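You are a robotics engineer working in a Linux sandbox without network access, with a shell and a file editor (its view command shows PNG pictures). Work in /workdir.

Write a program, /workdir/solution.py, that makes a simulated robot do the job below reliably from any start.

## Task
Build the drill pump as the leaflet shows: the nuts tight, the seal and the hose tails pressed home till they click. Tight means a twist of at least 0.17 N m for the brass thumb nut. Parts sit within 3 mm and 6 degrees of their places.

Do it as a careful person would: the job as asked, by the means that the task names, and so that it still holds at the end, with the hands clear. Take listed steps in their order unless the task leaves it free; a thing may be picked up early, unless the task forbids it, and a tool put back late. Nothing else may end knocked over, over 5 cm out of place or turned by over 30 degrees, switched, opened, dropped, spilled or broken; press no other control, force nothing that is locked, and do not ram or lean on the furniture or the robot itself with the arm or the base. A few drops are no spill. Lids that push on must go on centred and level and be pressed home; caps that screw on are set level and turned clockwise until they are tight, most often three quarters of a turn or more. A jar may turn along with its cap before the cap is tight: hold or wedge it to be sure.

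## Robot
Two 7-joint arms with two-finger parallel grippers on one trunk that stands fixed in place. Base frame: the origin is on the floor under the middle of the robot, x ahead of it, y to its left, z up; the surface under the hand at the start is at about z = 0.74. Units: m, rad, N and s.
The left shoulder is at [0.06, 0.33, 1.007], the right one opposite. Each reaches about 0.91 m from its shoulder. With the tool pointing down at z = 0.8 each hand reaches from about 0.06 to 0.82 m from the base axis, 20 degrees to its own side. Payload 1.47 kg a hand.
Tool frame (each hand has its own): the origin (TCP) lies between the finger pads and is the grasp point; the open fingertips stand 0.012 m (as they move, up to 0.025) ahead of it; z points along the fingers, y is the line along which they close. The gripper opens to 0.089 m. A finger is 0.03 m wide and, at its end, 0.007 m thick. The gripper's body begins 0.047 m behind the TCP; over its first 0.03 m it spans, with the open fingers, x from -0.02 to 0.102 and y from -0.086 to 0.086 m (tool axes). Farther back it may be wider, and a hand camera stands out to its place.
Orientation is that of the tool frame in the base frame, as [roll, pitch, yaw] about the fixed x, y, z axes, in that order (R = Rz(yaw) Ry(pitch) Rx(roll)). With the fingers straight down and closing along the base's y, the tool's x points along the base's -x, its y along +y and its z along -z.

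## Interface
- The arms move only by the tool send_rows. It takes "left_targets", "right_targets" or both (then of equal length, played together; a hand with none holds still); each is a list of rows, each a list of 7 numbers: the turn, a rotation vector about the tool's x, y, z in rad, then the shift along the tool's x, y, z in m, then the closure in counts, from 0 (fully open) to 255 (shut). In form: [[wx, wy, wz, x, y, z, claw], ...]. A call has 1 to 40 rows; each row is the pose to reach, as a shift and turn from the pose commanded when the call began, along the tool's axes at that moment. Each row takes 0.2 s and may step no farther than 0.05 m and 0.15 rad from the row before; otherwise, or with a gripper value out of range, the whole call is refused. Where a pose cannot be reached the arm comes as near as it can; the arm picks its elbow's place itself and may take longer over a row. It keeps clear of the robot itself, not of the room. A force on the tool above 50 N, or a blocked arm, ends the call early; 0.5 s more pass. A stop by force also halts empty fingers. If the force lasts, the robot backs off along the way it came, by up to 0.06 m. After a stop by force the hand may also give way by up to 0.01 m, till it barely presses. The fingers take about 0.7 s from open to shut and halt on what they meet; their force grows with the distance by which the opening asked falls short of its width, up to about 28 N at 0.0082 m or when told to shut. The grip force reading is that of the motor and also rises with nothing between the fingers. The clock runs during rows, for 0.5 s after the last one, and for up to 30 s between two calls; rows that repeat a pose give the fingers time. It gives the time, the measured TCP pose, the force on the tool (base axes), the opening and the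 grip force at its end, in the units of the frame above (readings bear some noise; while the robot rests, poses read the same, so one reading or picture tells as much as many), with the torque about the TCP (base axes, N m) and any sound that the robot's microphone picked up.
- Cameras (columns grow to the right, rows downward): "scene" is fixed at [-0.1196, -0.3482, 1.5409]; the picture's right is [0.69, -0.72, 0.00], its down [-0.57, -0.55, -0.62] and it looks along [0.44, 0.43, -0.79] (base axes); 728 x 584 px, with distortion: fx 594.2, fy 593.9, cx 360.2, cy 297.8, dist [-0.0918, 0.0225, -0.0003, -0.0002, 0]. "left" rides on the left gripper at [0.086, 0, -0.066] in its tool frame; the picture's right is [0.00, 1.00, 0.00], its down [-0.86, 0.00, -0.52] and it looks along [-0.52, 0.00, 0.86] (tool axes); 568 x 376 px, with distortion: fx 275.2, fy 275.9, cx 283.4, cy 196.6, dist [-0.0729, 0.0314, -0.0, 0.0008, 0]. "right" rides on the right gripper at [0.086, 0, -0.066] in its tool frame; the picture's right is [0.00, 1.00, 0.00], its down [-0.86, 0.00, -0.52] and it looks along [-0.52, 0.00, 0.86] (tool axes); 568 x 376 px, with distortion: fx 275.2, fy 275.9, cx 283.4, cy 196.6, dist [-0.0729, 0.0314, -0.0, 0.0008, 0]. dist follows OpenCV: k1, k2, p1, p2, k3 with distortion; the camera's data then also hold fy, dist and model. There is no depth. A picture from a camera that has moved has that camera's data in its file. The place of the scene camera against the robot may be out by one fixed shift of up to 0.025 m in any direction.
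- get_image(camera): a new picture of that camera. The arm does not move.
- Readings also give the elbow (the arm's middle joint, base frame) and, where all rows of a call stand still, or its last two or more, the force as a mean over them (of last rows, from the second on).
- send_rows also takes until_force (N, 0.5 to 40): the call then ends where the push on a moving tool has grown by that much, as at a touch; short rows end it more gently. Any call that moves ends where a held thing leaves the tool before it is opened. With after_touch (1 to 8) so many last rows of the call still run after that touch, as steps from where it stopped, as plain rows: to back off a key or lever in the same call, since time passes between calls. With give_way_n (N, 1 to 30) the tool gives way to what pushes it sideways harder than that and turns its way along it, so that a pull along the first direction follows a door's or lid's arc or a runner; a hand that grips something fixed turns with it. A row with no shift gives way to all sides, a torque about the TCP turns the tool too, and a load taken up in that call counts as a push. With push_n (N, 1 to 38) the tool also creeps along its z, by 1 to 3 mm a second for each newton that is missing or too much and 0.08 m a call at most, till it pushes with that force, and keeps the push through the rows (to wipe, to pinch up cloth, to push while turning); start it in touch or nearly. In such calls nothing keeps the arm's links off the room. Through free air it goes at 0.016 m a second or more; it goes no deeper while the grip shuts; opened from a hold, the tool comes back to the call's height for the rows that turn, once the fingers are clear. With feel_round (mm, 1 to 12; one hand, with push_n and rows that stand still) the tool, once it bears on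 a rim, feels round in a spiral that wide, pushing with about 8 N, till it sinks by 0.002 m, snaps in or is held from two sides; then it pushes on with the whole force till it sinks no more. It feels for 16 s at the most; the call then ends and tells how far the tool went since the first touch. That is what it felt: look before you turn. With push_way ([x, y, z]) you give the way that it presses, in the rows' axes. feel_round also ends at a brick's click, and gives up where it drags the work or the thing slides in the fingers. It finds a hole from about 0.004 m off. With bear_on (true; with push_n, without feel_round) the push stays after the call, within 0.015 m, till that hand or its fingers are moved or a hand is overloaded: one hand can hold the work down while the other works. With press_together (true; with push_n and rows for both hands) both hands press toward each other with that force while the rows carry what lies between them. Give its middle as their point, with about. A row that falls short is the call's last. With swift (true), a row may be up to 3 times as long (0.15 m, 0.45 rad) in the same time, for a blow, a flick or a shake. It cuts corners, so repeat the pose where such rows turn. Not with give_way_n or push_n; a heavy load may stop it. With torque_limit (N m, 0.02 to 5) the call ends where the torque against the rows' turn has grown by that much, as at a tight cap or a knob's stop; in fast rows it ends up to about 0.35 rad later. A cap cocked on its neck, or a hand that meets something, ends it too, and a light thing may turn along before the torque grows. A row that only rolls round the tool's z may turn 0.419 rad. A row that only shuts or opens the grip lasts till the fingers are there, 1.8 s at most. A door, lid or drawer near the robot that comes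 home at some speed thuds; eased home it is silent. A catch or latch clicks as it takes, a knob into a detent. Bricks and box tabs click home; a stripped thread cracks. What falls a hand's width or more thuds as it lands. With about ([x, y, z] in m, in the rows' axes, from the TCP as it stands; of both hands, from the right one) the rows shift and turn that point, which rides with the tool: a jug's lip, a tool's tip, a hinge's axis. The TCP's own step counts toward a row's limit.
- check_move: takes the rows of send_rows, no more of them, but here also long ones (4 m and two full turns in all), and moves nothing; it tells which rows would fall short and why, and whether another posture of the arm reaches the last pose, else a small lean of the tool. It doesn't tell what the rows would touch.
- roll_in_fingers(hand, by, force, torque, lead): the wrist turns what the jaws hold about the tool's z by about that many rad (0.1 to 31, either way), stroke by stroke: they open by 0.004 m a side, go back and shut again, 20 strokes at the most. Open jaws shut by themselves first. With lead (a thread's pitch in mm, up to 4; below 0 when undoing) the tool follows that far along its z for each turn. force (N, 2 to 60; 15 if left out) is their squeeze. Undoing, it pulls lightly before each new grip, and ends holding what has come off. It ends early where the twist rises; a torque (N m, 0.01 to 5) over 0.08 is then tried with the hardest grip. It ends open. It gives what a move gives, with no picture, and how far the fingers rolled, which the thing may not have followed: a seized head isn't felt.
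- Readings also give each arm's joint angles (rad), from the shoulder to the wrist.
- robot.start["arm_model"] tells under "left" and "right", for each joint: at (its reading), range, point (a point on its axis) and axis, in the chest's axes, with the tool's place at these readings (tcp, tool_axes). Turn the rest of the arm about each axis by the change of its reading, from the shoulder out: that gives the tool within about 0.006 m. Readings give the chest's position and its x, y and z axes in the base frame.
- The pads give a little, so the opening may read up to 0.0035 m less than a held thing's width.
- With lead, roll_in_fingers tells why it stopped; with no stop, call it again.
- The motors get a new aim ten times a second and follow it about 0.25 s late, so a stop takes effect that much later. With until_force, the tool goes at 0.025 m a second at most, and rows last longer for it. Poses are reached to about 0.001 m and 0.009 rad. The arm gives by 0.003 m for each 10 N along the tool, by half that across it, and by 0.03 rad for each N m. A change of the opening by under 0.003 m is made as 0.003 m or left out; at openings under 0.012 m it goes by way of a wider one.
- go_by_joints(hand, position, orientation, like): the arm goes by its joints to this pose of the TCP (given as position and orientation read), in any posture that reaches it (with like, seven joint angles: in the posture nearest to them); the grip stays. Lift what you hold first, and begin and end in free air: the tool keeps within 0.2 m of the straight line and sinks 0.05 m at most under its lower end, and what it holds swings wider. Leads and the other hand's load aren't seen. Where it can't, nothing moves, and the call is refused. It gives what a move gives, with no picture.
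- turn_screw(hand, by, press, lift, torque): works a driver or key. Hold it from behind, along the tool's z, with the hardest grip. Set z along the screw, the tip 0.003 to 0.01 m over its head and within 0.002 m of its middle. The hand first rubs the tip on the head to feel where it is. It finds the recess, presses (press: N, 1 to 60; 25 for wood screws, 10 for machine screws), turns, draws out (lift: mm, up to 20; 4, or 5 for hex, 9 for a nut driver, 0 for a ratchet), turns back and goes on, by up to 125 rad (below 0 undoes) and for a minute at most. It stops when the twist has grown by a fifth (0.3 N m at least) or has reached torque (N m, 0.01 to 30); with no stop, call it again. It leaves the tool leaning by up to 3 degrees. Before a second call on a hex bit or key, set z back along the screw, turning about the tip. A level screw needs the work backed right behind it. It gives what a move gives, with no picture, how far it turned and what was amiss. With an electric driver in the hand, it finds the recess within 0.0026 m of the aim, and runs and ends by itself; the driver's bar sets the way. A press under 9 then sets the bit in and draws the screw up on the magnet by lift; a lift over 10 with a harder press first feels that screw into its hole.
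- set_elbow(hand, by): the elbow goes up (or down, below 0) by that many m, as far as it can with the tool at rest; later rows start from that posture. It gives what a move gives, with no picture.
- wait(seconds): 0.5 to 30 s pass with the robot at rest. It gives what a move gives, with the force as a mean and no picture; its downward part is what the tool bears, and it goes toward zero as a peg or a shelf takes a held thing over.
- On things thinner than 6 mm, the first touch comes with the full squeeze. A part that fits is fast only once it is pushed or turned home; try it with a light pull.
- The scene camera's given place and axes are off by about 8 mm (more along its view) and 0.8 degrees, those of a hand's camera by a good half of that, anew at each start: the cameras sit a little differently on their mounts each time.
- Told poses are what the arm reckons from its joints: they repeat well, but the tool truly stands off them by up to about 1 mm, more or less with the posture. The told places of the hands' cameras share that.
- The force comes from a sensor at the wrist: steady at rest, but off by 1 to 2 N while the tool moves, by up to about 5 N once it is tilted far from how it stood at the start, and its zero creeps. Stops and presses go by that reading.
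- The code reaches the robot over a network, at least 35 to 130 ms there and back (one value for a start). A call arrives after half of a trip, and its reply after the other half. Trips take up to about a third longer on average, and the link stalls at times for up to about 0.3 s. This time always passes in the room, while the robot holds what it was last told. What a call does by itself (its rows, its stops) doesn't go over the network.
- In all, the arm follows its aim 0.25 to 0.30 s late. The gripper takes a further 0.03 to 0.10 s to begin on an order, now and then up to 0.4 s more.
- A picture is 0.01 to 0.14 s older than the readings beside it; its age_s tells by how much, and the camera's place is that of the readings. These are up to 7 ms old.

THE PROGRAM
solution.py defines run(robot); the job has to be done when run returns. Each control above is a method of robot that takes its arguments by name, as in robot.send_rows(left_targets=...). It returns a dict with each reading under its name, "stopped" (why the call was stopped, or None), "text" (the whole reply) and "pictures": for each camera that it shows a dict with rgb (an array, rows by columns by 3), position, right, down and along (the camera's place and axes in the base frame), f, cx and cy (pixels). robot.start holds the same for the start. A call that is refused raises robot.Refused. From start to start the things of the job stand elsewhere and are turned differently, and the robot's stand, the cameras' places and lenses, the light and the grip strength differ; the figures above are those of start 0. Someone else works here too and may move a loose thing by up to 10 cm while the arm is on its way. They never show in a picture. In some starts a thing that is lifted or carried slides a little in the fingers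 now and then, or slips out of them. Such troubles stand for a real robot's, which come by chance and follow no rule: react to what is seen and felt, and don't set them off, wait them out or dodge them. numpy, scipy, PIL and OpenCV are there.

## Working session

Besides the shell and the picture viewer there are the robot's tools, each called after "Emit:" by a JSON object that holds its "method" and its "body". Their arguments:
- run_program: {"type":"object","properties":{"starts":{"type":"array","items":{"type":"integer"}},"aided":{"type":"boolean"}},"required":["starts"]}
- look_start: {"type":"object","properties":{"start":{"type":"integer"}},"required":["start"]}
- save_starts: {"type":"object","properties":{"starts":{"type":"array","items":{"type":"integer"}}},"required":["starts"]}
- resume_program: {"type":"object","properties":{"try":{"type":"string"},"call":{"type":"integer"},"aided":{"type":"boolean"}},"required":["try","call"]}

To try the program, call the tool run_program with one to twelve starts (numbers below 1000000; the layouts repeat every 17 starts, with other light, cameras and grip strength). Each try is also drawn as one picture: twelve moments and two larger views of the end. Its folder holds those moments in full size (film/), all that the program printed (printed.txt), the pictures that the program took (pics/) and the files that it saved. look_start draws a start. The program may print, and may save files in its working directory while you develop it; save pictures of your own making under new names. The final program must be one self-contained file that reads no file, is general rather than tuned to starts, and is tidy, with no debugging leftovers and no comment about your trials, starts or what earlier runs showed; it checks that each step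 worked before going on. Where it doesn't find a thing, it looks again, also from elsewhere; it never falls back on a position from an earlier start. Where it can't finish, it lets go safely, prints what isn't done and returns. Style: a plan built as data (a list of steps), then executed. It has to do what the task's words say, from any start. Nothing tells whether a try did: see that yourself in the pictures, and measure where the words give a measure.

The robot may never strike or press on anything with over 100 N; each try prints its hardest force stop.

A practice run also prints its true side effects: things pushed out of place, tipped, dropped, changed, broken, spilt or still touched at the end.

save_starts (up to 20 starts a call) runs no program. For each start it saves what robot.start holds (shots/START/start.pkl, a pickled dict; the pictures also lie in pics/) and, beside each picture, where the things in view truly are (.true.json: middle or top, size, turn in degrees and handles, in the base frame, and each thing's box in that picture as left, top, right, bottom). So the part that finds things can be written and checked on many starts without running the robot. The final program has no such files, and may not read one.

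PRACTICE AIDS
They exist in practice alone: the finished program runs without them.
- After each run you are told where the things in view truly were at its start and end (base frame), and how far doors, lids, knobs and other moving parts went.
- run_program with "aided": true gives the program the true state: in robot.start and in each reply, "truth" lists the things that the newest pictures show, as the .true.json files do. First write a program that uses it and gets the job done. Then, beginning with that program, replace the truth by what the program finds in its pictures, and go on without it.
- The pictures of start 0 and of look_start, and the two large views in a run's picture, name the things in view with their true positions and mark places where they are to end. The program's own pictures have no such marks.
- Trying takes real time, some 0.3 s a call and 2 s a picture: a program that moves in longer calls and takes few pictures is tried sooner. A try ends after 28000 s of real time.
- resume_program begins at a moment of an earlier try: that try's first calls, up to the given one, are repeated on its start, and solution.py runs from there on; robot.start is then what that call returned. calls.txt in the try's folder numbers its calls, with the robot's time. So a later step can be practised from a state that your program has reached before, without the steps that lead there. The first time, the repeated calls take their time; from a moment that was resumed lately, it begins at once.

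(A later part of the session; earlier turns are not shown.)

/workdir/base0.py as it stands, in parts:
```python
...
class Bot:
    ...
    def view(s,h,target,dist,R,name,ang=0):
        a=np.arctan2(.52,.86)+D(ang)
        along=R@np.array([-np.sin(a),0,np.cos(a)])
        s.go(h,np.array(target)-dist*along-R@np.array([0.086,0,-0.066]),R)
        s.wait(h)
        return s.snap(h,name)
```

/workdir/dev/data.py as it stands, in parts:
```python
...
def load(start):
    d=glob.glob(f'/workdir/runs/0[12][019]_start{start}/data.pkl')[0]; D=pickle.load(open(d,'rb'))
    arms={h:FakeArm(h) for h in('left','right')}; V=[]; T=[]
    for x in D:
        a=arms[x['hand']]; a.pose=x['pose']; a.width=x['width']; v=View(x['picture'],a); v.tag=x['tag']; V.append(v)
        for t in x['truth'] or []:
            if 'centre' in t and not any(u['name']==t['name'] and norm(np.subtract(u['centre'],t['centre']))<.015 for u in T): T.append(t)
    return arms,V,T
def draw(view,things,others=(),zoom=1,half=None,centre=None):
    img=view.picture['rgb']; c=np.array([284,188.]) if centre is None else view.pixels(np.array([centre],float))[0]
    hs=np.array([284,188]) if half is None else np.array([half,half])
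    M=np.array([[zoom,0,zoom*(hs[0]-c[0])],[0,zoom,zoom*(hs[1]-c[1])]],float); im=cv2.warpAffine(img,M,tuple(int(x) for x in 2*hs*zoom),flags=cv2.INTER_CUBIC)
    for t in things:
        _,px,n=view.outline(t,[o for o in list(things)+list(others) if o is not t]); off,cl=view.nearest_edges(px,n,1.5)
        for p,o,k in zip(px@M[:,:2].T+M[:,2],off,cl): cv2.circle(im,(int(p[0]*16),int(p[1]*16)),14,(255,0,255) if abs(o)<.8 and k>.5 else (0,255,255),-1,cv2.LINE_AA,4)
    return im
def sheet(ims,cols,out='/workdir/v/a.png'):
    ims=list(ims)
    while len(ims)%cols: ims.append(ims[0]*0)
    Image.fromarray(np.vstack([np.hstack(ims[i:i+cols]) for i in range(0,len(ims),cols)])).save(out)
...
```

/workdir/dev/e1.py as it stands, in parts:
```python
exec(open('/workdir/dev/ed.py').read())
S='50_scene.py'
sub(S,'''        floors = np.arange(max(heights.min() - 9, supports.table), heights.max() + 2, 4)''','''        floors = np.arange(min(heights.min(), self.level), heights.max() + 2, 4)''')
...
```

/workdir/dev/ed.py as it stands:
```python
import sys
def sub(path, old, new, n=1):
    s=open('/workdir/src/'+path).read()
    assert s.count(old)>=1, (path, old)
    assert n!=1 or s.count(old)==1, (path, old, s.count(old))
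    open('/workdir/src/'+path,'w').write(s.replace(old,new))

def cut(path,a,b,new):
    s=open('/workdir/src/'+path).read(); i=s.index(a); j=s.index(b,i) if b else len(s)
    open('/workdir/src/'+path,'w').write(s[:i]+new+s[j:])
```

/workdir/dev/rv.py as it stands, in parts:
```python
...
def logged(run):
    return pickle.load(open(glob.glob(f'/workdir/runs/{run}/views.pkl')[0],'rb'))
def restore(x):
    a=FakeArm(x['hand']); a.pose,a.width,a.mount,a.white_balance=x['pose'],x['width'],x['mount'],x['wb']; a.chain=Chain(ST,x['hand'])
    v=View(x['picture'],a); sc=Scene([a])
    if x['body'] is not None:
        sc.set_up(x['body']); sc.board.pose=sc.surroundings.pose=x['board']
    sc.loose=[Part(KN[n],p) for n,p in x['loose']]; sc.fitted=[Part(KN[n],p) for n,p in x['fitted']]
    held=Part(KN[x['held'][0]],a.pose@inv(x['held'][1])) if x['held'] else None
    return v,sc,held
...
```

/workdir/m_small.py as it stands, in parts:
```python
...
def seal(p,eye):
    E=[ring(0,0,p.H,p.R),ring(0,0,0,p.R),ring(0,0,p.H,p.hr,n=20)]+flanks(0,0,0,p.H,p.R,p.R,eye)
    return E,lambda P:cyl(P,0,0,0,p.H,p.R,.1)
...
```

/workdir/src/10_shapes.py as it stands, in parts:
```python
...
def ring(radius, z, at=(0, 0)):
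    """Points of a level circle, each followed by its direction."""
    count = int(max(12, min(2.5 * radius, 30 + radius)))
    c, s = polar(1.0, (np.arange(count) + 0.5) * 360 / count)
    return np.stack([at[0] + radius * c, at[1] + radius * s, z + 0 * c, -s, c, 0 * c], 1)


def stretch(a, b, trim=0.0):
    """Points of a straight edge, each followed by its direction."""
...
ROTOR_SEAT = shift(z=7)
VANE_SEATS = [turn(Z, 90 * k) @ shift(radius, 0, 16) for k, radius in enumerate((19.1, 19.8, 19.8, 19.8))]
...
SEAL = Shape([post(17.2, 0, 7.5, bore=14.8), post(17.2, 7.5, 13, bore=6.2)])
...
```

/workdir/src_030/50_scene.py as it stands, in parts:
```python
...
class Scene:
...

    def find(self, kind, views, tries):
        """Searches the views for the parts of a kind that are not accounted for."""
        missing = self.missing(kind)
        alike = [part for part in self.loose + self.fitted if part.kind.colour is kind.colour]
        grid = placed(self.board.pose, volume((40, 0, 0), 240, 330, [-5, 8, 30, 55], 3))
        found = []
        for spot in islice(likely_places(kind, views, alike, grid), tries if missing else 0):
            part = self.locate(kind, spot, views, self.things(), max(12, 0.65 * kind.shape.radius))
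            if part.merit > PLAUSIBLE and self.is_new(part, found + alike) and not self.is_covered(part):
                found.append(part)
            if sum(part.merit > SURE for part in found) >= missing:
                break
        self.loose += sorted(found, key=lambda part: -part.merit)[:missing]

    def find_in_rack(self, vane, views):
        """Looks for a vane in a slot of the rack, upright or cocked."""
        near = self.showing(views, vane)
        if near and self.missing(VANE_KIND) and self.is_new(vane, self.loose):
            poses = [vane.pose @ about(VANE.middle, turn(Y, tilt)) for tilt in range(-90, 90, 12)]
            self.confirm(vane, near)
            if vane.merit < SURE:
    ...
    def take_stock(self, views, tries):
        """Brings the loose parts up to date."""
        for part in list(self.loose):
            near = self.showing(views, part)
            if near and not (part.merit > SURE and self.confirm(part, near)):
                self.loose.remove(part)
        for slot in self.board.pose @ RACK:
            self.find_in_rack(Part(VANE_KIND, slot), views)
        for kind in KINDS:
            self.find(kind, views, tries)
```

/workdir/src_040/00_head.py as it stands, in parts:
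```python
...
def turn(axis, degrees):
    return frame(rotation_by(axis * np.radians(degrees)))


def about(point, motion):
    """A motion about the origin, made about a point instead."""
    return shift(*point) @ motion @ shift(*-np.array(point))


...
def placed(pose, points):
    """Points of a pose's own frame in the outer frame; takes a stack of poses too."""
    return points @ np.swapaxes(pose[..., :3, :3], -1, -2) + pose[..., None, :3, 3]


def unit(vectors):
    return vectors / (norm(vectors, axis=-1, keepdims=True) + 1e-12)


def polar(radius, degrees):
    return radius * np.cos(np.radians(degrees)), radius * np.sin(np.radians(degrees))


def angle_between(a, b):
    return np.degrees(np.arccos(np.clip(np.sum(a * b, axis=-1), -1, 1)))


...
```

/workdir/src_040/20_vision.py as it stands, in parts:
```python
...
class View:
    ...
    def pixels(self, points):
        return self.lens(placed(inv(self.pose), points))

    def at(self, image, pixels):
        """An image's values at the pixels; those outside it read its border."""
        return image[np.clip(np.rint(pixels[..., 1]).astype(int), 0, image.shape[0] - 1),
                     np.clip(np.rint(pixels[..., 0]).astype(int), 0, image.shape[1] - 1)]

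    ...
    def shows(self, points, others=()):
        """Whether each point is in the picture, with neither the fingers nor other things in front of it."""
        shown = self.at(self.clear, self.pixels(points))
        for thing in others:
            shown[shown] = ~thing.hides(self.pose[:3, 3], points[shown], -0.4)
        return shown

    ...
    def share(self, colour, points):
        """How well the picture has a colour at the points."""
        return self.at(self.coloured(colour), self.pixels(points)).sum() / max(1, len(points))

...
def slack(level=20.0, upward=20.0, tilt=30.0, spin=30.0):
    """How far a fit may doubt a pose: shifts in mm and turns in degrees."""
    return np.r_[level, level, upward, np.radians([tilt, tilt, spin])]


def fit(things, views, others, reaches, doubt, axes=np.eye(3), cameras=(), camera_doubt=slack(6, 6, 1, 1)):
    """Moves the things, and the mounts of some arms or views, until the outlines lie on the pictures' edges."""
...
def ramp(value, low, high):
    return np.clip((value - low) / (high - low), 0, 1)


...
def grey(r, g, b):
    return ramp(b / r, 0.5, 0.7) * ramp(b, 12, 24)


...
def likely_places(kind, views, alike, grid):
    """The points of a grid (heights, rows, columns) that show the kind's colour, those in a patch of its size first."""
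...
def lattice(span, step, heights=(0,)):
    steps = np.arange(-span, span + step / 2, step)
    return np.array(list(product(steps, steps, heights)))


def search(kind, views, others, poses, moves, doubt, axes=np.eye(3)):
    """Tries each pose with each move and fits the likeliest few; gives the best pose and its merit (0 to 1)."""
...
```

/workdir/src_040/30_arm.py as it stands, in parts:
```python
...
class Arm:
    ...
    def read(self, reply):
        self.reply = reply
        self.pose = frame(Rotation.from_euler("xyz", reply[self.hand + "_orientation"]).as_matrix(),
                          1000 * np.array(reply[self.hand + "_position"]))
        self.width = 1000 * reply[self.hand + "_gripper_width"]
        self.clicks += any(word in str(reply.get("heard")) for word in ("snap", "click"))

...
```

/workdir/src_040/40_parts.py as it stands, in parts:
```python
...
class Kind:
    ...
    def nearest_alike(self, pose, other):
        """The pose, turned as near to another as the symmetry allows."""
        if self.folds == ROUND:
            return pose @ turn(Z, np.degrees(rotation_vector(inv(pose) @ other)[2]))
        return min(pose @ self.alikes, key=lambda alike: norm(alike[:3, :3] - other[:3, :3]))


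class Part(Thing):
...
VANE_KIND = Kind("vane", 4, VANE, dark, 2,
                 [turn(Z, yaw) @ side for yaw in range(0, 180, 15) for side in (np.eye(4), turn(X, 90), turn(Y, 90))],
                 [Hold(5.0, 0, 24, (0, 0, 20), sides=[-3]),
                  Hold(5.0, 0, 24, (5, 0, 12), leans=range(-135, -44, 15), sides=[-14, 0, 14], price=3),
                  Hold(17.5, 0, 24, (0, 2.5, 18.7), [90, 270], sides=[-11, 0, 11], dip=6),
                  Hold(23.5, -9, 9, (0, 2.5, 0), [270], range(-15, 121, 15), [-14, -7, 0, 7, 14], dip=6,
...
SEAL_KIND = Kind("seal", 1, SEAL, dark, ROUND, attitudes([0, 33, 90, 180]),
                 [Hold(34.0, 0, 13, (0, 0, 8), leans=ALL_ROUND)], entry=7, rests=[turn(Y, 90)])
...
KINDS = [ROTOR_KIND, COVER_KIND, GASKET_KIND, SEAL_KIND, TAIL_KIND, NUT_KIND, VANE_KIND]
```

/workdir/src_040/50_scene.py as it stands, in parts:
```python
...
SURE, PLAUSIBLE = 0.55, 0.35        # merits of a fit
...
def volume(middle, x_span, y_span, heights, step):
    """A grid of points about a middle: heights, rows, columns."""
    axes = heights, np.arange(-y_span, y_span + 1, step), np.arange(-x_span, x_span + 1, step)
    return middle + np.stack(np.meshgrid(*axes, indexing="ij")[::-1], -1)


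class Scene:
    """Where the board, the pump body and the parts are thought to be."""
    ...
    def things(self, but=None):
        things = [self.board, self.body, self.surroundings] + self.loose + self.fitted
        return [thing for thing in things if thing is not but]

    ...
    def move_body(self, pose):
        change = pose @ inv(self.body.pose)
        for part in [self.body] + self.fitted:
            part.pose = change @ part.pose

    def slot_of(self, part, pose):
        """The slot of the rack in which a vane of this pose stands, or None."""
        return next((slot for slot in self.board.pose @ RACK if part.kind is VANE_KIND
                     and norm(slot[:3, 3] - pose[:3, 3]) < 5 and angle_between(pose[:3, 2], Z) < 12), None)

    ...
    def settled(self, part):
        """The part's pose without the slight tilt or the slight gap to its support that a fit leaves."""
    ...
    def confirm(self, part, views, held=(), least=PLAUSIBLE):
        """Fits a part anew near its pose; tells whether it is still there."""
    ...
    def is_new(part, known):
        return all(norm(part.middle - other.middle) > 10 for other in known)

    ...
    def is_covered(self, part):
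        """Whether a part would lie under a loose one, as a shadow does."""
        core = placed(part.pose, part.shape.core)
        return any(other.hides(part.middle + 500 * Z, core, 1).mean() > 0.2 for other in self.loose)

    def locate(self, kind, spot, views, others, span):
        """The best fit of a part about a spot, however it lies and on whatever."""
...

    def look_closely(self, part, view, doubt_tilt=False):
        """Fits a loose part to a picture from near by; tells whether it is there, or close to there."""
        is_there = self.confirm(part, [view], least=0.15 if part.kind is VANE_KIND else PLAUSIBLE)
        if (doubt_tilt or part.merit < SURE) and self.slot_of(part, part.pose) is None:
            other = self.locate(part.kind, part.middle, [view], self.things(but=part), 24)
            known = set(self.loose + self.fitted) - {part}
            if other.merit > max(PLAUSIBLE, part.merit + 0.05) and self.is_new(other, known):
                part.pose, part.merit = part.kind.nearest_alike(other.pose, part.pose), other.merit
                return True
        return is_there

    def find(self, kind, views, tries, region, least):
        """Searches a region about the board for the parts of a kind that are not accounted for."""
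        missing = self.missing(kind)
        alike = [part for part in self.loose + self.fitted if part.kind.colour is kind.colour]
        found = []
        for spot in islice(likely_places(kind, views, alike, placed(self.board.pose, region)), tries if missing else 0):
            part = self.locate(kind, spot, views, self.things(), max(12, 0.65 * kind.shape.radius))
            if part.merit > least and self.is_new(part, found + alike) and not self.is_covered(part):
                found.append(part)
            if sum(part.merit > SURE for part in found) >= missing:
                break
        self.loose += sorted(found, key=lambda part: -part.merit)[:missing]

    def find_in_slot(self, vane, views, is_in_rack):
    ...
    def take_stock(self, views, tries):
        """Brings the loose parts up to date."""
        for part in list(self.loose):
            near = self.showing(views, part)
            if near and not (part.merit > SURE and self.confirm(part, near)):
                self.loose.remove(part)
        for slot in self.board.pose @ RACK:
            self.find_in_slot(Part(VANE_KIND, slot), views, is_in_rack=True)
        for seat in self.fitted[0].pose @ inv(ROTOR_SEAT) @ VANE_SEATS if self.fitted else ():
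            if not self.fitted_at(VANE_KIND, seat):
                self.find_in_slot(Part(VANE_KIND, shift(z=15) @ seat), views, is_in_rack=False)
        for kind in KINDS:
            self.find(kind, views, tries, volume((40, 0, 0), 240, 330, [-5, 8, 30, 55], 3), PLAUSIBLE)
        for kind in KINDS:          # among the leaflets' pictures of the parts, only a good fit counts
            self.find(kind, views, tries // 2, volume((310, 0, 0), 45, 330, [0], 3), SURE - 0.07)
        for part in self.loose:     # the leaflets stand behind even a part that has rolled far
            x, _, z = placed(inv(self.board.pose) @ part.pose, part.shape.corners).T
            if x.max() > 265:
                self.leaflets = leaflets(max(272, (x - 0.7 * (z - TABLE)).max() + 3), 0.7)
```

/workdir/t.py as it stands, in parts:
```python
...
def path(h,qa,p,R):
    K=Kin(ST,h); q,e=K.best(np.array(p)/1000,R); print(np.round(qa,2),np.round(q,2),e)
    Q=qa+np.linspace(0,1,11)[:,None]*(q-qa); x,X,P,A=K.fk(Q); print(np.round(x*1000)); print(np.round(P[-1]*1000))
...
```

```bash
cd /workdir && cat dev/t_vote.py; python - <<'E'
exec(open('/workdir/dev/ed.py').read())
sub('50_scene.py', '''    def find(self, kind, views, tries, region, least):
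        """Searches a region about the board for the parts of a kind that are not accounted for."""
        missing = self.missing(kind)
        alike = [part for part in self.loose + self.fitted if part.kind.colour is kind.colour]
        found = []
        for spot in islice(likely_places(kind, views, alike, placed(self.board.pose, region)), tries if missing else 0):
            part = self.locate(kind, spot, views, self.things(), max(12, 0.65 * kind.shape.radius))
            if part.merit > least and self.is_new(part, found + alike) and not self.is_covered(part):
                found.append(part)
            if sum(part.merit > SURE for part in found) >= missing:
                break
        self.loose += sorted(found, key=lambda part: -part.merit)[:missing]
''', '''    def find(self, kind, views, tries):
        """Searches for the parts of a kind that are not accounted for.

        On the pump, and among the leaflets' pictures of the parts, a fit has to be better to count.
        """
        missing = self.missing(kind)
        alike = [part for part in self.loose + self.fitted if part.kind.colour is kind.colour]
        regions = [(self.board, volume((40, 0, 0), 240, 330, [-5, 8, 30, 55], 3), alike, tries, PLAUSIBLE),
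                   (self.body, volume(0, 54, 54, [45, 60], 3), [], tries // 3, SURE - 0.07),
                   (self.board, volume((310, 0, 0), 45, 330, [0], 3), alike, tries // 2, SURE - 0.07)]
        found = {}
        for base, region, left_out, count, least in regions:
            for spot in islice(likely_places(kind, views, left_out, placed(base.pose, region)), count * (missing > 0)):
                if sum(part.merit > SURE for part in found) >= missing:
                    break
                part = self.locate(kind, spot, views, self.things(), max(12, 0.65 * kind.shape.radius))
                if part.merit > least and self.is_new(part, [*found, *alike]) and not self.is_covered(part):
                    found[part] = part.merit - least / 2
        self.loose += sorted(found, key=found.get, reverse=True)[:missing]
''')
sub('50_scene.py', '''            self.find(kind, views, tries, volume((40, 0, 0), 240, 330, [-5, 8, 30, 55], 3), PLAUSIBLE)
        for kind in KINDS:          # among the leaflets' pictures of the parts, only a good fit counts
            self.find(kind, views, tries // 2, volume((310, 0, 0), 45, 330, [0], 3), SURE - 0.07)
''', '''            self.find(kind, views, tries)
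''')
sub('50_scene.py', '''        is_there = self.confirm(part, [view], least=0.15 if part.kind is VANE_KIND else PLAUSIBLE)
''', '''        is_there = self.confirm(part, [view], least=0.15 if part.kind is VANE_KIND else PLAUSIBLE)
        if is_there and part.kind is SEAL_KIND:
            self.tell_side(part, view)
''')
sub('50_scene.py', '''    def look_closely(self, part, view, doubt_tilt=False):
''', '''    def tell_side(self, seal, view):
        """A seal's outline fits either way up, so the inner rim of its hollow side decides."""
        facing = unit(view.pose[:3, 3] - seal.middle) @ seal.pose[:3, 2]
        pose, merit = search(SEAL_KIND, [view], self.things(but=seal), [seal.pose @ about(SEAL.middle, turn(X, 180))],
                             lattice(3, 1), slack(3, 1, 5, 3))
        if abs(facing) > 0.4 and merit > max(PLAUSIBLE, seal.merit - 0.1 * facing):
            seal.pose, seal.merit = self.settled(Part(SEAL_KIND, pose)), merit

    def look_closely(self, part, view, doubt_tilt=False):
''')
E
cat > dev/t_side.py <<'E'
exec(open('/workdir/dev/rv.py').read().split("if __name__")[0])
n=bad=0; gaps=[]
for d in sorted(sum((glob.glob(f'/workdir/runs/{r}_start*') for r in sys.argv[1:]),[])):
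    if not os.path.exists(d+'/views.pkl'): continue
    L=pickle.load(open(d+'/views.pkl','rb'))
    for k,x in enumerate(L):
        if x['step']=='set the seal on the shaft' and x['tag'] in('line_up','see_tilt') and not x['held']:
            v,sc,_=restore(x); T=[t for t in x['truth'] if 'seal' in t['name']]; S=[p for p in sc.loose if p.kind is SEAL_KIND]
            if not S: continue
            p=S[0]; old=p.pose; ok=sc.look_closely(p,v,doubt_tilt=x['tag']=='see_tilt'); tilt=angle_between(p.pose[:3,2],Z); n+=1
            change=angle_between(p.pose[:3,2],old[:3,2])
            if (T and abs(tilt-T[0]['tilt'])>8) or change>30 or not ok: print(d[-12:],k,x['tag'],ok,'was %.0f now %.0f changed %.0f'%(angle_between(old[:3,2],Z),tilt,change),'true',T and T[0]['tilt'],'m%.2f'%p.merit,flush=True)
print(n)
E
OMP_NUM_THREADS=1 python dev/t_side.py 036 037 038 040 041
```

```text
exec(open('/workdir/dev/t_find.py').read().split("def report")[0])
out=[]
for run in sys.argv[2:]:
    L=logged(run)
    for ns in [ns for ns in surveys(L) if 'vane' in L[ns[0]]['step']][:5]:
        r=rebuild(L,ns)
        if r is None: continue
        sc,V,T=r; sc.find_pump(V); sc.rotor_turn=np.degrees(rotation_vector(inv(sc.body.pose)@sc.fitted[0].pose)[2])
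        sc.fitted=sc.fitted[:1]
        for j,s in enumerate(VANE_SEATS):
            seat=sc.body.pose@turn(Z,sc.rotor_turn)@s; mid=Part(VANE_KIND,seat).middle
            d=[norm(1000*np.array(t['centre'])-mid) for t in T if 'vane' in t['name']]
            state='in' if min(d,default=99)<4 else 'near' if min(d,default=99)<32 and any(t['centre'][2]>0.784 for t in T if 'vane' in t['name']) else 'empty'
            top,behind=(placed(seat,stretch(*e)[:,:3]) for e in(((-6,0,24),(7,0,24)),((-12.3,-3,24),(-12.3,3,24))))
            rows=[]
            for v in V:
                if v.shows(np.vstack([top,behind]),sc.things()).all():
                    c=v.at(v.image,v.pixels(top))*v.arm.white_balance+4
                    rows.append((norm(v.pose[:3,3]-mid),v.share(grey,top),v.share(grey,behind),*np.median(c,0)))
            out.append((run[-2:],ns[0],j,state,np.array(rows)))
pickle.dump(out,open(sys.argv[1],'wb'))
/038_start84 329 see_tilt True was 92 now 92 changed 7 true 100 m0.63
/038_start84 332 see_tilt True was 90 now 92 changed 178 true 90 m0.74
/038_start84 350 see_tilt True was 92 now 91 changed 176 true 90 m0.76
/038_start84 352 line_up True was 92 now 91 changed 176 true 90 m0.56
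/038_start84 354 see_tilt True was 90 now 91 changed 178 true 90 m0.76
041_start111 254 line_up True was 0 now 169 changed 169 true 169 m0.60
041_start111 255 see_tilt True was 39 now 170 changed 152 true 169 m0.71
041_start111 256 line_up True was 0 now 0 changed 0 true 169 m0.58
041_start111 257 see_tilt True was 42 now 169 changed 148 true 169 m0.67
041_start111 258 see_tilt True was 180 now 0 changed 180 true 169 m0.53
041_start111 260 see_tilt True was 10 now 0 changed 10 true 169 m0.55
041_start111 261 line_up True was 0 now 180 changed 180 true 169 m0.67
041_start111 287 line_up True was 0 now 180 changed 180 true 180 m0.68
041_start111 305 line_up True was 0 now 180 changed 180 true 180 m0.71
041_start111 321 line_up True was 0 now 180 changed 180 true 180 m0.66
041_start112 197 line_up True was 90 now 91 changed 177 true 90 m0.54
88
```

```bash
cd /workdir && python - <<'E'
exec(open('/workdir/dev/ed.py').read())
sub('50_scene.py', '''        if is_there and part.kind is SEAL_KIND:
            self.tell_side(part, view)
''', '')
sub('50_scene.py', '''                part.pose, part.merit = part.kind.nearest_alike(other.pose, part.pose), other.merit
                return True
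        return is_there
''', '''                part.pose, part.merit, is_there = part.kind.nearest_alike(other.pose, part.pose), other.merit, True
        if is_there and part.kind is SEAL_KIND:
            self.tell_side(part, view)
        return is_there
''')
E
OMP_NUM_THREADS=1 python dev/t_side.py 038 041; OMP_NUM_THREADS=1 python - <<'E'
exec(open('/workdir/dev/rv.py').read().split("if __name__")[0])
ims=[]
for run,ks in (('038_start84',(332,350,352,354)),('041_start112',(196,197)),('041_start111',(256,260))):
    L=logged(run)
    for k in ks:
        x=L[k]; v,sc,_=restore(x); p=[p for p in sc.loose if p.kind is SEAL_KIND][0]; sc.look_closely(p,v,doubt_tilt=x['tag']=='see_tilt')
        v.picture=dict(v.picture,rgb=(255*(v.picture['rgb']/255.)**0.6).astype(np.uint8))
        im=draw(v,[p],sc.things(),zoom=3.333,half=45,centre=p.middle); cv2.putText(im,f"{k} {p.merit:.2f} f{unit(v.pose[:3,3]-p.middle)@p.pose[:3,2]:.2f}",(4,16),0,0.6,(255,255,0),2); ims.append(im)
sheet(ims,4)
E
```

```text
/038_start84 329 see_tilt True was 92 now 92 changed 7 true 100 m0.63
/038_start84 332 see_tilt True was 90 now 92 changed 178 true 90 m0.74
/038_start84 350 see_tilt True was 92 now 91 changed 176 true 90 m0.76
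/038_start84 352 line_up True was 92 now 91 changed 176 true 90 m0.57
/038_start84 354 see_tilt True was 90 now 91 changed 178 true 90 m0.76
041_start111 254 line_up True was 0 now 169 changed 169 true 169 m0.68
041_start111 255 see_tilt True was 39 now 180 changed 141 true 169 m0.71
041_start111 256 line_up True was 0 now 0 changed 0 true 169 m0.58
041_start111 257 see_tilt True was 42 now 169 changed 148 true 169 m0.67
041_start111 258 see_tilt True was 180 now 180 changed 0 true 169 m0.53
041_start111 260 see_tilt True was 10 now 0 changed 10 true 169 m0.55
041_start111 261 line_up True was 0 now 180 changed 180 true 169 m0.46
041_start111 287 line_up True was 0 now 180 changed 180 true 180 m0.68
041_start111 305 line_up True was 0 now 180 changed 180 true 180 m0.71
041_start111 321 line_up True was 0 now 180 changed 180 true 180 m0.66
041_start112 197 line_up True was 90 now 91 changed 177 true 90 m0.54
57
```

View /workdir/v/a.png

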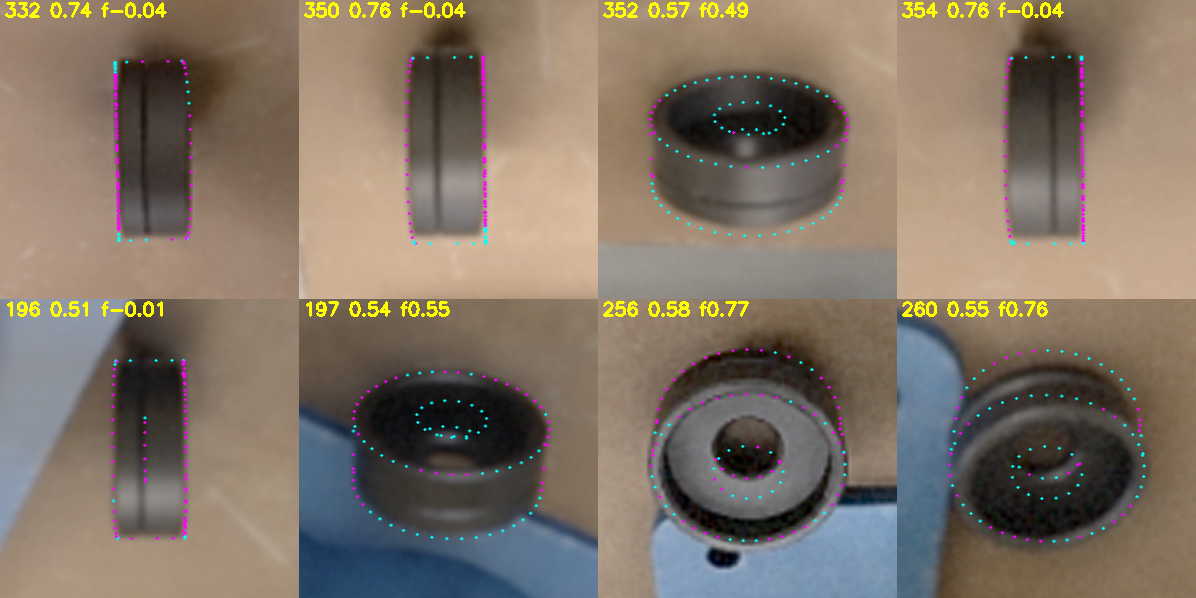

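```bash
cd /workdir && cat > dev/t_face.py <<'E'
exec(open('/workdir/dev/rv.py').read().split("if __name__")[0])
if not os.path.exists('/workdir/dev/face.pkl'):
    out=[]; Scene.tell_side=lambda *a:None
    for d in sorted(sum((glob.glob(f'/workdir/runs/{r}_start*') for r in '031 032 033 034 035 036 037 038 040 041'.split()),[])):
        if not os.path.exists(d+'/views.pkl'): continue
        L=pickle.load(open(d+'/views.pkl','rb'))
        for k,x in enumerate(L):
            if x['step']=='set the seal on the shaft' and x['tag'] in('line_up','see_tilt') and not x['held']:
                v,sc,_=restore(x); S=[p for p in sc.loose if p.kind is SEAL_KIND]
                if S and sc.look_closely(S[0],v,doubt_tilt=x['tag']=='see_tilt'): out.append((d[-12:],k,x,S[0].pose))
    pickle.dump(out,open('/workdir/dev/face.pkl','wb'))
R=[]
for d,k,x,P in pickle.load(open('/workdir/dev/face.pkl','rb')):
    v,sc,_=restore(x); p=Part(SEAL_KIND,P); facing=unit(v.pose[:3,3]-p.middle)@P[:3,2]
    if abs(facing)<0.35: continue
    pts=placed(P,np.vstack([ring(r,13*(facing>0))[:,:3] for r in (10,12,14,15.5)])); pts=pts[v.shows(pts,[t for t in sc.things() if getattr(t,'kind',0) is not SEAL_KIND])]
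    g=v.at(cv2.blur(v.image.mean(2),(3,3)),v.pixels(pts))+4; lo,hi=np.percentile(g,(10,90))
    R.append((hi/lo,d,k,v,p,facing))
R.sort(key=lambda r:r[0]); print(len(R),[round(float(r[0]),2) for r in R]); ims=[]
for m,d,k,v,p,f in R[-32:]:
    v.picture=dict(v.picture,rgb=(255*(v.picture['rgb']/255.)**0.6).astype(np.uint8))
    im=draw(v,[],zoom=1.875,half=40,centre=p.middle); cv2.putText(im,f"{m:.2f} f{f:.1f}",(4,16),0,0.5,(255,255,0),2); ims.append(im)
sheet(ims,8)
E
OMP_NUM_THREADS=1 python dev/t_face.py
```

```text
114 [1.06, 1.1, 1.1, 1.11, 1.11, 1.12, 1.12, 1.13, 1.13, 1.14, 1.14, 1.15, 1.15, 1.15, 1.16, 1.17, 1.18, 1.2, 1.2, 1.21, 1.21, 1.21, 1.22, 1.23, 1.23, 1.24, 1.25, 1.26, 1.29, 1.3, 1.3, 1.31, 1.31, 1.31, 1.32, 1.32, 1.33, 1.33, 1.33, 1.33, 1.34, 1.34, 1.36, 1.36, 1.37, 1.37, 1.38, 1.39, 1.41, 1.41, 1.41, 1.41, 1.41, 1.41, 1.42, 1.44, 1.44, 1.45, 1.45, 1.46, 1.46, 1.46, 1.48, 1.48, 1.49, 1.49, 1.49, 1.49, 1.53, 1.54, 1.55, 1.56, 1.57, 1.58, 1.6, 1.6, 1.61, 1.64, 1.64, 1.65, 1.67, 1.68, 1.73, 1.73, 1.77, 1.79, 1.8, 1.8, 1.81, 1.82, 1.9, 2.05, 2.12, 2.27, 2.33, 2.4, 2.43, 2.47, 2.65, 3.07, 4.09, 4.54, 4.59, 4.62, 5.16, 5.43, 5.47, 5.6, 6.43, 6.89, 6.91, 7.37, 7.43, 7.67]
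```

View /workdir/v/a.png

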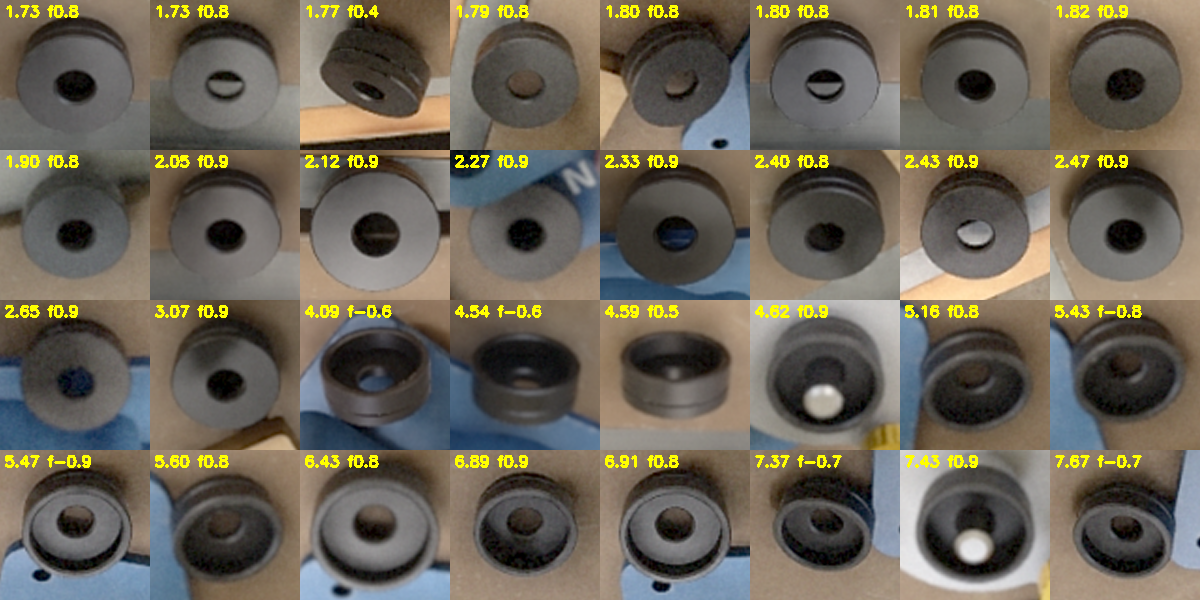

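```bash
cd /workdir && cat > dev/t_face2.py <<'E'
exec(open('/workdir/dev/rv.py').read().split("if __name__")[0])
R=[]
for d,k,x,P in pickle.load(open('/workdir/dev/face.pkl','rb')):
    v,sc,_=restore(x); p=Part(SEAL_KIND,P); facing=unit(v.pose[:3,3]-p.middle)@P[:3,2]
    if abs(facing)<0.35: continue
    row=[]
    for radii,q in (((9,16.1),50),((9,16.1),70),((10,16.6),50),((10,16.6),70),((10,15.6),70)):
        pts=np.array([(*polar(r,b),13*(facing>0)) for b in range(0,360,15) for r in np.linspace(*radii,8)])
        g=v.at(v.image.mean(2)+8,v.pixels(placed(P,pts))).reshape(-1,8)
        row.append(np.percentile(g.max(1)/g.min(1),q))
    R.append(row)
R=np.array(R)
for c in R.T: print(np.sort(c)[-19:].round(2).tolist())
E
OMP_NUM_THREADS=1 python dev/t_face2.py
```

```text
[1.2100000381469727, 1.2300000190734863, 1.2400000095367432, 1.25, 1.2999999523162842, 1.8600000143051147, 1.9500000476837158, 2.380000114440918, 2.7100000381469727, 2.7799999713897705, 2.809999942779541, 3.009999990463257, 3.6700000762939453, 3.7699999809265137, 4.019999980926514, 4.519999980926514, 4.559999942779541, 4.739999771118164, 5.849999904632568]
[1.3300000429153442, 1.350000023841858, 1.350000023841858, 1.3600000143051147, 1.5499999523162842, 2.5299999713897705, 2.9800000190734863, 2.9800000190734863, 3.0899999141693115, 3.200000047683716, 3.559999942779541, 4.28000020980835, 4.829999923706055, 5.5, 5.71999979019165, 5.960000038146973, 6.010000228881836, 8.0600004196167, 9.119999885559082]
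[1.3300000429153442, 1.350000023841858, 1.3700000047683716, 1.3799999952316284, 1.5, 2.2799999713897705, 2.5799999237060547, 2.5899999141693115, 2.75, 2.819999933242798, 2.8399999141693115, 3.0199999809265137, 3.5799999237060547, 3.809999942779541, 4.329999923706055, 4.5, 4.730000019073486, 4.929999828338623, 6.639999866485596]
[1.6200000047683716, 1.659999966621399, 1.6799999475479126, 1.690000057220459, 1.7300000190734863, 2.8299999237060547, 2.859999895095825, 3.200000047683716, 3.440000057220459, 3.569999933242798, 4.539999961853027, 4.610000133514404, 4.940000057220459, 5.170000076293945, 5.25, 6.409999847412109, 6.5, 9.0600004196167, 10.5600004196167]
[1.2100000381469727, 1.2200000286102295, 1.2200000286102295, 1.2300000190734863, 1.2699999809265137, 2.390000104904175, 2.490000009536743, 2.609999895095825, 2.7699999809265137, 3.109999895095825, 3.1500000953674316, 3.940000057220459, 4.429999828338623, 4.610000133514404, 5.110000133514404, 5.139999866485596, 6.039999961853027, 6.099999904632568, 7.46999979019165]
```

```bash
cd /workdir && python - <<'E'
exec(open('/workdir/dev/ed.py').read())
s=open('/workdir/src/50_scene.py').read()
a=s.index('    def tell_side'); b=s.index('    def find(self, kind, views, tries)')
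s=s[:a]+'''    def tell_side(self, seal, view, former):
        """Turns a seal's pose over if need be: its outline fits either way up, but only its flat face is even."""
        others, facing = self.things(but=seal), unit(view.pose[:3, 3] - seal.middle) @ seal.pose[:3, 2]
        spokes = placed(seal.pose, np.array([(*polar(radius, bearing), 13 * (facing > 0)) for bearing, radius
                                             in product(range(0, 360, 15), np.linspace(10, 15.6, 8))]))
        light = view.at(view.image, view.pixels(spokes)).mean(1).reshape(-1, 8) + 8
        light = light[view.shows(spokes, others).reshape(-1, 8).all(1)]
        if abs(facing) > 0.35 and len(light) > 8:
            is_over = (np.mean(light.max(1) > 1.7 * light.min(1)) > 0.3) == (facing > 0)
        else:
            is_over = seal.pose[:3, 2] @ former[:3, 2] < 0
        if is_over:
            over = seal.pose @ about(SEAL.middle, turn(X, 180))
            pose, _ = search(SEAL_KIND, [view], others, [over], lattice(3, 1), slack(3, 1, 5, 3))
            seal.pose = SEAL_KIND.nearest_alike(self.settled(Part(SEAL_KIND, pose)), former)

    def look_closely(self, part, view, doubt_tilt=False):
        """Fits a loose part to a picture from near by; tells whether it is there, or close to there."""
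        former = part.pose
        is_there = self.confirm(part, [view], least=0.15 if part.kind is VANE_KIND else PLAUSIBLE)
        if (doubt_tilt or part.merit < SURE) and self.slot_of(part, part.pose) is None:
            other = self.locate(part.kind, part.middle, [view], self.things(but=part), 24)
            known = set(self.loose + self.fitted) - {part}
            if other.merit > max(PLAUSIBLE, part.merit + 0.05) and self.is_new(other, known):
                part.pose, part.merit, is_there = part.kind.nearest_alike(other.pose, part.pose), other.merit, True
        if is_there and part.kind is SEAL_KIND:
            self.tell_side(part, view, former)
        return is_there

'''+s[b:]
open('/workdir/src/50_scene.py','w').write(s)
E
OMP_NUM_THREADS=1 python dev/t_side.py 036 038 040 041 &
cat > dev/t_flank.py <<'E'
exec(open('/workdir/dev/t_find.py').read().split("def report")[0])
out=[]
for d in sorted(sum((glob.glob(f'/workdir/runs/{r}_start*') for r in sys.argv[1:]),[])):
    L=pickle.load(open(d+'/views.pkl','rb'))
    for k,x in enumerate(L):
        if 'vane' in x['step'] and x['tag'] in('put_in','look_again') and not x['held']:
            v,sc,_=restore(x); j=int(x['step'].split()[2])-1
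            if x['tag']=='look_again':
                y=L[min(k+10,len(L)-1)]; sc.move_body(y['body']); sc.fitted[0].pose=y['fitted'][0][1]
                fit([sc.body,sc.board],[v],sc.things(),(5,4,3,2,1.5),slack(*[1e-4]*4),cameras=[v],camera_doubt=slack(.7,.7,.1,.1))
            else: sc.confirm(sc.body,[v])
            seat=sc.fitted[0].pose@inv(ROTOR_SEAT)@VANE_SEATS[j]; mid=Part(VANE_KIND,seat).middle
            top,behind,l,r=(placed(seat,stretch(*e)[:,:3]) for e in(((-6,0,24),(7,0,24)),((-12.3,-3,24),(-12.3,3,24)),((-6,6.5,24),(5,6.5,24)),((-6,-6.5,24),(5,-6.5,24))))
            if not v.shows(np.vstack([top,behind]),sc.things()).all(): continue
            T=[t for t in x['truth'] if 'vane' in t['name']]; dd=[norm(1000*np.array(t['centre'])-mid) for t in T]
            state='?' if not T else 'in' if min(dd)<4 else 'near' if min(dd)<32 and any(t['centre'][2]>0.784 for t in T) else 'empty'
            sides=np.vstack([l,r]); sh=sides[v.shows(sides,sc.things())]
            out.append((d[-12:],k,x['tag'],state,v.share(grey,top),v.share(grey,behind),v.share(grey,sh),len(sh)))
pickle.dump(out,open('/workdir/dev/flank.pkl','wb'))
for st in('in','?','near','empty'):
  for tag in('put_in','look_again'):
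    R=[o for o in out if o[3]==st and o[2]==tag]; P=[o for o in R if o[4]>.5 and o[5]<.5]
    print(st,tag,len(R),'pass',len(P),[(o[0][-3:],o[1],round(float(o[6]),2)) for o in sorted(P,key=lambda o:-o[6] if st in('in','?') else o[6])[:9]])
E
OMP_NUM_THREADS=1 python dev/t_flank.py 038 040 041; wait
```

```text
/038_start84 329 see_tilt True was 92 now 92 changed 7 true 100 m0.63
041_start111 254 line_up True was 0 now 169 changed 169 true 169 m0.68
041_start111 255 see_tilt True was 39 now 180 changed 141 true 169 m0.71
041_start111 256 line_up True was 0 now 180 changed 180 true 169 m0.58
041_start111 257 see_tilt True was 42 now 169 changed 148 true 169 m0.67
041_start111 258 see_tilt True was 180 now 180 changed 0 true 169 m0.53
041_start111 260 see_tilt True was 10 now 180 changed 170 true 169 m0.55
041_start111 261 line_up True was 0 now 180 changed 180 true 169 m0.45
041_start111 287 line_up True was 0 now 180 changed 180 true 180 m0.59
041_start111 305 line_up True was 0 now 180 changed 180 true 180 m0.61
041_start111 321 line_up True was 0 now 180 changed 180 true 180 m0.68
70
in put_in 54 pass 52 [('t82', 77, 0.5), ('t86', 97, 0.5), ('t87', 101, 0.5), ('115', 137, 0.5), ('116', 111, 0.5), ('117', 112, 0.5), ('112', 102, 0.49), ('110', 87, 0.36), ('109', 82, 0.22)]
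in look_again 90 pass 65 [('t84', 81, 0.41), ('111', 94, 0.34), ('111', 98, 0.33), ('t85', 89, 0.17), ('t85', 85, 0.04), ('t84', 77, 0.01), ('t82', 37, 0.0), ('t82', 40, 0.0), ('t82', 41, 0.0)]
? put_in 48 pass 47 [('101', 25, 0.5), ('102', 25, 0.5), ('104', 59, 0.5), ('105', 25, 0.5), ('106', 25, 0.5), ('t97', 25, 0.5), ('t99', 25, 0.5), ('t98', 25, 0.13), ('108', 36, 0.03)]
? look_again 29 pass 0 []
near put_in 1 pass 0 []
near look_again 232 pass 22 [('t81', 49, 0.0), ('t81', 64, 0.0), ('t81', 67, 0.0), ('t81', 101, 0.0), ('t81', 137, 0.0), ('113', 113, 0.01), ('t81', 83, 0.08), ('t81', 157, 0.2), ('113', 72, 0.2)]
empty put_in 2 pass 0 []
empty look_again 527 pass 6 [('t85', 57, 0.0), ('t85', 58, 0.0), ('t85', 61, 0.0), ('t85', 63, 0.0), ('t85', 62, 0.82), ('t85', 56, 0.92)]
```

```bash
cd /workdir && OMP_NUM_THREADS=1 python - <<'E'
exec(open('/workdir/dev/rv.py').read().split("if __name__")[0])
out=pickle.load(open('/workdir/dev/flank.pkl','rb'))
print([(o[1],*np.round(o[4:7],2).tolist()) for o in out if o[0].endswith('118') and 50<o[1]<86])
ims=[]
for run,k in (('040_start101',25),('040_start104',59),('041_start115',137),('041_start110',87),('041_start111',94),('038_start84',81),('038_start81',49),('041_start113',113)):
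    x=logged(run)[k]; v,sc,_=restore(x); j=int(x['step'].split()[2])-1
    seat=sc.fitted[0].pose@inv(ROTOR_SEAT)@VANE_SEATS[j]; c=placed(seat,np.array([[0,0,24.]]))[0]
    im=draw(v,[],zoom=3.75,half=40,centre=c); cv2.putText(im,f"{run[-3:]} {k}",(4,16),0,0.6,(255,255,0),2); ims.append(im)
sheet(ims,4)
E
```

```text
[(52, 1.0, 0.0, 0.5400000214576721), (53, 1.0, 0.5, 0.7300000190734863), (54, 1.0, 0.5799999833106995, 1.0), (55, 1.0, 0.5, 0.8399999737739563), (57, 1.0, 1.0, 1.0), (58, 1.0, 1.0, 1.0), (59, 1.0, 0.0, 0.6299999952316284), (60, 1.0, 0.7699999809265137, 0.8799999952316284), (77, 1.0, 0.0, 0.75), (78, 1.0, 0.0, 0.7900000214576721), (79, 1.0, 0.0, 0.8199999928474426), (80, 1.0, 0.5, 0.8100000023841858), (82, 1.0, 0.0, 0.75), (83, 1.0, 0.0, 0.8899999856948853), (84, 1.0, 0.0, 0.8100000023841858), (85, 1.0, 1.0, 0.8399999737739563)]
```

View /workdir/v/a.png

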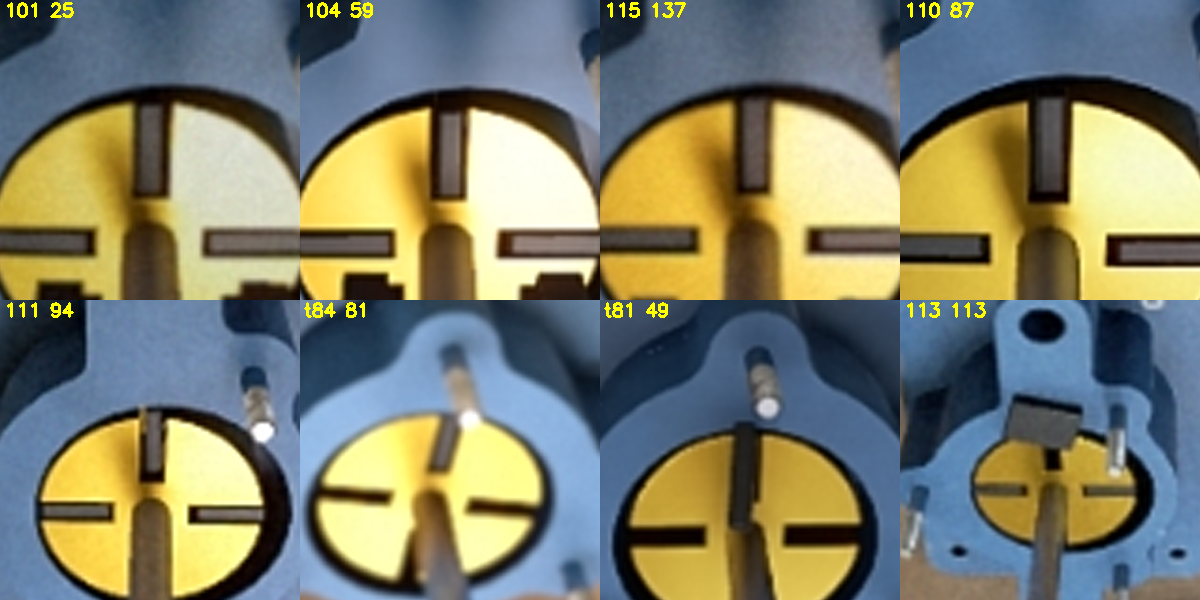

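```bash
cd /workdir && python - <<'E'
exec(open('/workdir/dev/ed.py').read())
sub('20_vision.py', "    return ramp(b / r, 0.5, 0.7) * ramp(b, 12, 24)\n", "    return ramp(b / r, 0.5, 0.7) * ramp(b, 12, 24) * ramp(g, 205, 175)\n")
E
OMP_NUM_THREADS=1 python dev/t_flank.py 037 038 040 041; python - <<'E'
import pickle,numpy as np
out=pickle.load(open('/workdir/dev/flank.pkl','rb'))
print([(o[1],*[round(float(x),2) for x in o[4:7]]) for o in out if o[0].endswith('118') and 50<o[1]<86])
print([(o[0][-3:],o[1],o[3],*[round(float(x),2) for x in o[4:7]]) for o in out if o[2]=='put_in' and (o[4]<.9 or o[5]>.2 or o[6]>.1)])
E
```

```text
in put_in 54 pass 52 [('t82', 35, 0.0), ('t82', 63, 0.0), ('t82', 77, 0.0), ('t84', 120, 0.0), ('t84', 154, 0.0), ('t84', 236, 0.0), ('t85', 38, 0.0), ('t85', 52, 0.0), ('t85', 132, 0.0)]
in look_again 90 pass 67 [('t82', 37, 0.0), ('t82', 40, 0.0), ('t82', 41, 0.0), ('t82', 42, 0.0), ('t82', 43, 0.0), ('t82', 44, 0.0), ('t82', 46, 0.0), ('t84', 26, 0.0), ('t84', 28, 0.0)]
? put_in 96 pass 95 [('102', 25, 0.08), ('t69', 17, 0.0), ('t69', 20, 0.0), ('t69', 23, 0.0), ('t69', 26, 0.0), ('t70', 16, 0.0), ('t70', 19, 0.0), ('t70', 22, 0.0), ('t70', 25, 0.0)]
? look_again 58 pass 0 []
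near put_in 1 pass 0 []
near look_again 232 pass 20 [('t81', 49, 0.0), ('t81', 64, 0.0), ('t81', 67, 0.0), ('t81', 101, 0.0), ('t81', 137, 0.0), ('t81', 157, 0.0), ('113', 113, 0.01), ('t81', 83, 0.05), ('t82', 65, 0.34)]
empty put_in 2 pass 0 []
empty look_again 527 pass 6 [('t85', 56, 0.0), ('t85', 57, 0.0), ('t85', 58, 0.0), ('t85', 61, 0.0), ('t85', 62, 0.0), ('t85', 63, 0.0)]
[(52, 1.0, 0.0, 0.54), (53, 1.0, 0.5, 0.73), (54, 1.0, 0.58, 1.0), (55, 1.0, 0.5, 0.84), (57, 1.0, 1.0, 1.0), (58, 1.0, 1.0, 1.0), (59, 1.0, 0.0, 0.63), (60, 1.0, 0.77, 0.88), (77, 1.0, 0.0, 0.75), (78, 1.0, 0.0, 0.79), (79, 1.0, 0.0, 0.82), (80, 1.0, 0.5, 0.81), (82, 1.0, 0.0, 0.75), (83, 1.0, 0.0, 0.89), (84, 1.0, 0.0, 0.81), (85, 1.0, 1.0, 0.84)]
[('t73', 47, '?', 0.75, 0.0, 0.0), ('t75', 34, '?', 0.73, 0.0, 0.0), ('t88', 35, 'in', 0.23, 0.0, 0.0), ('100', 27, '?', 0.14, 0.0, 0.0), ('110', 35, 'empty', 0.0, 0.0, 0.4), ('111', 89, 'in', 0.73, 0.0, 0.0), ('112', 39, 'empty', 0.0, 0.0, 0.12), ('113', 81, 'near', 0.0, 0.0, 0.38), ('116', 35, 'in', 0.11, 0.0, 0.0), ('116', 68, 'in', 0.88, 0.0, 0.0)]
```

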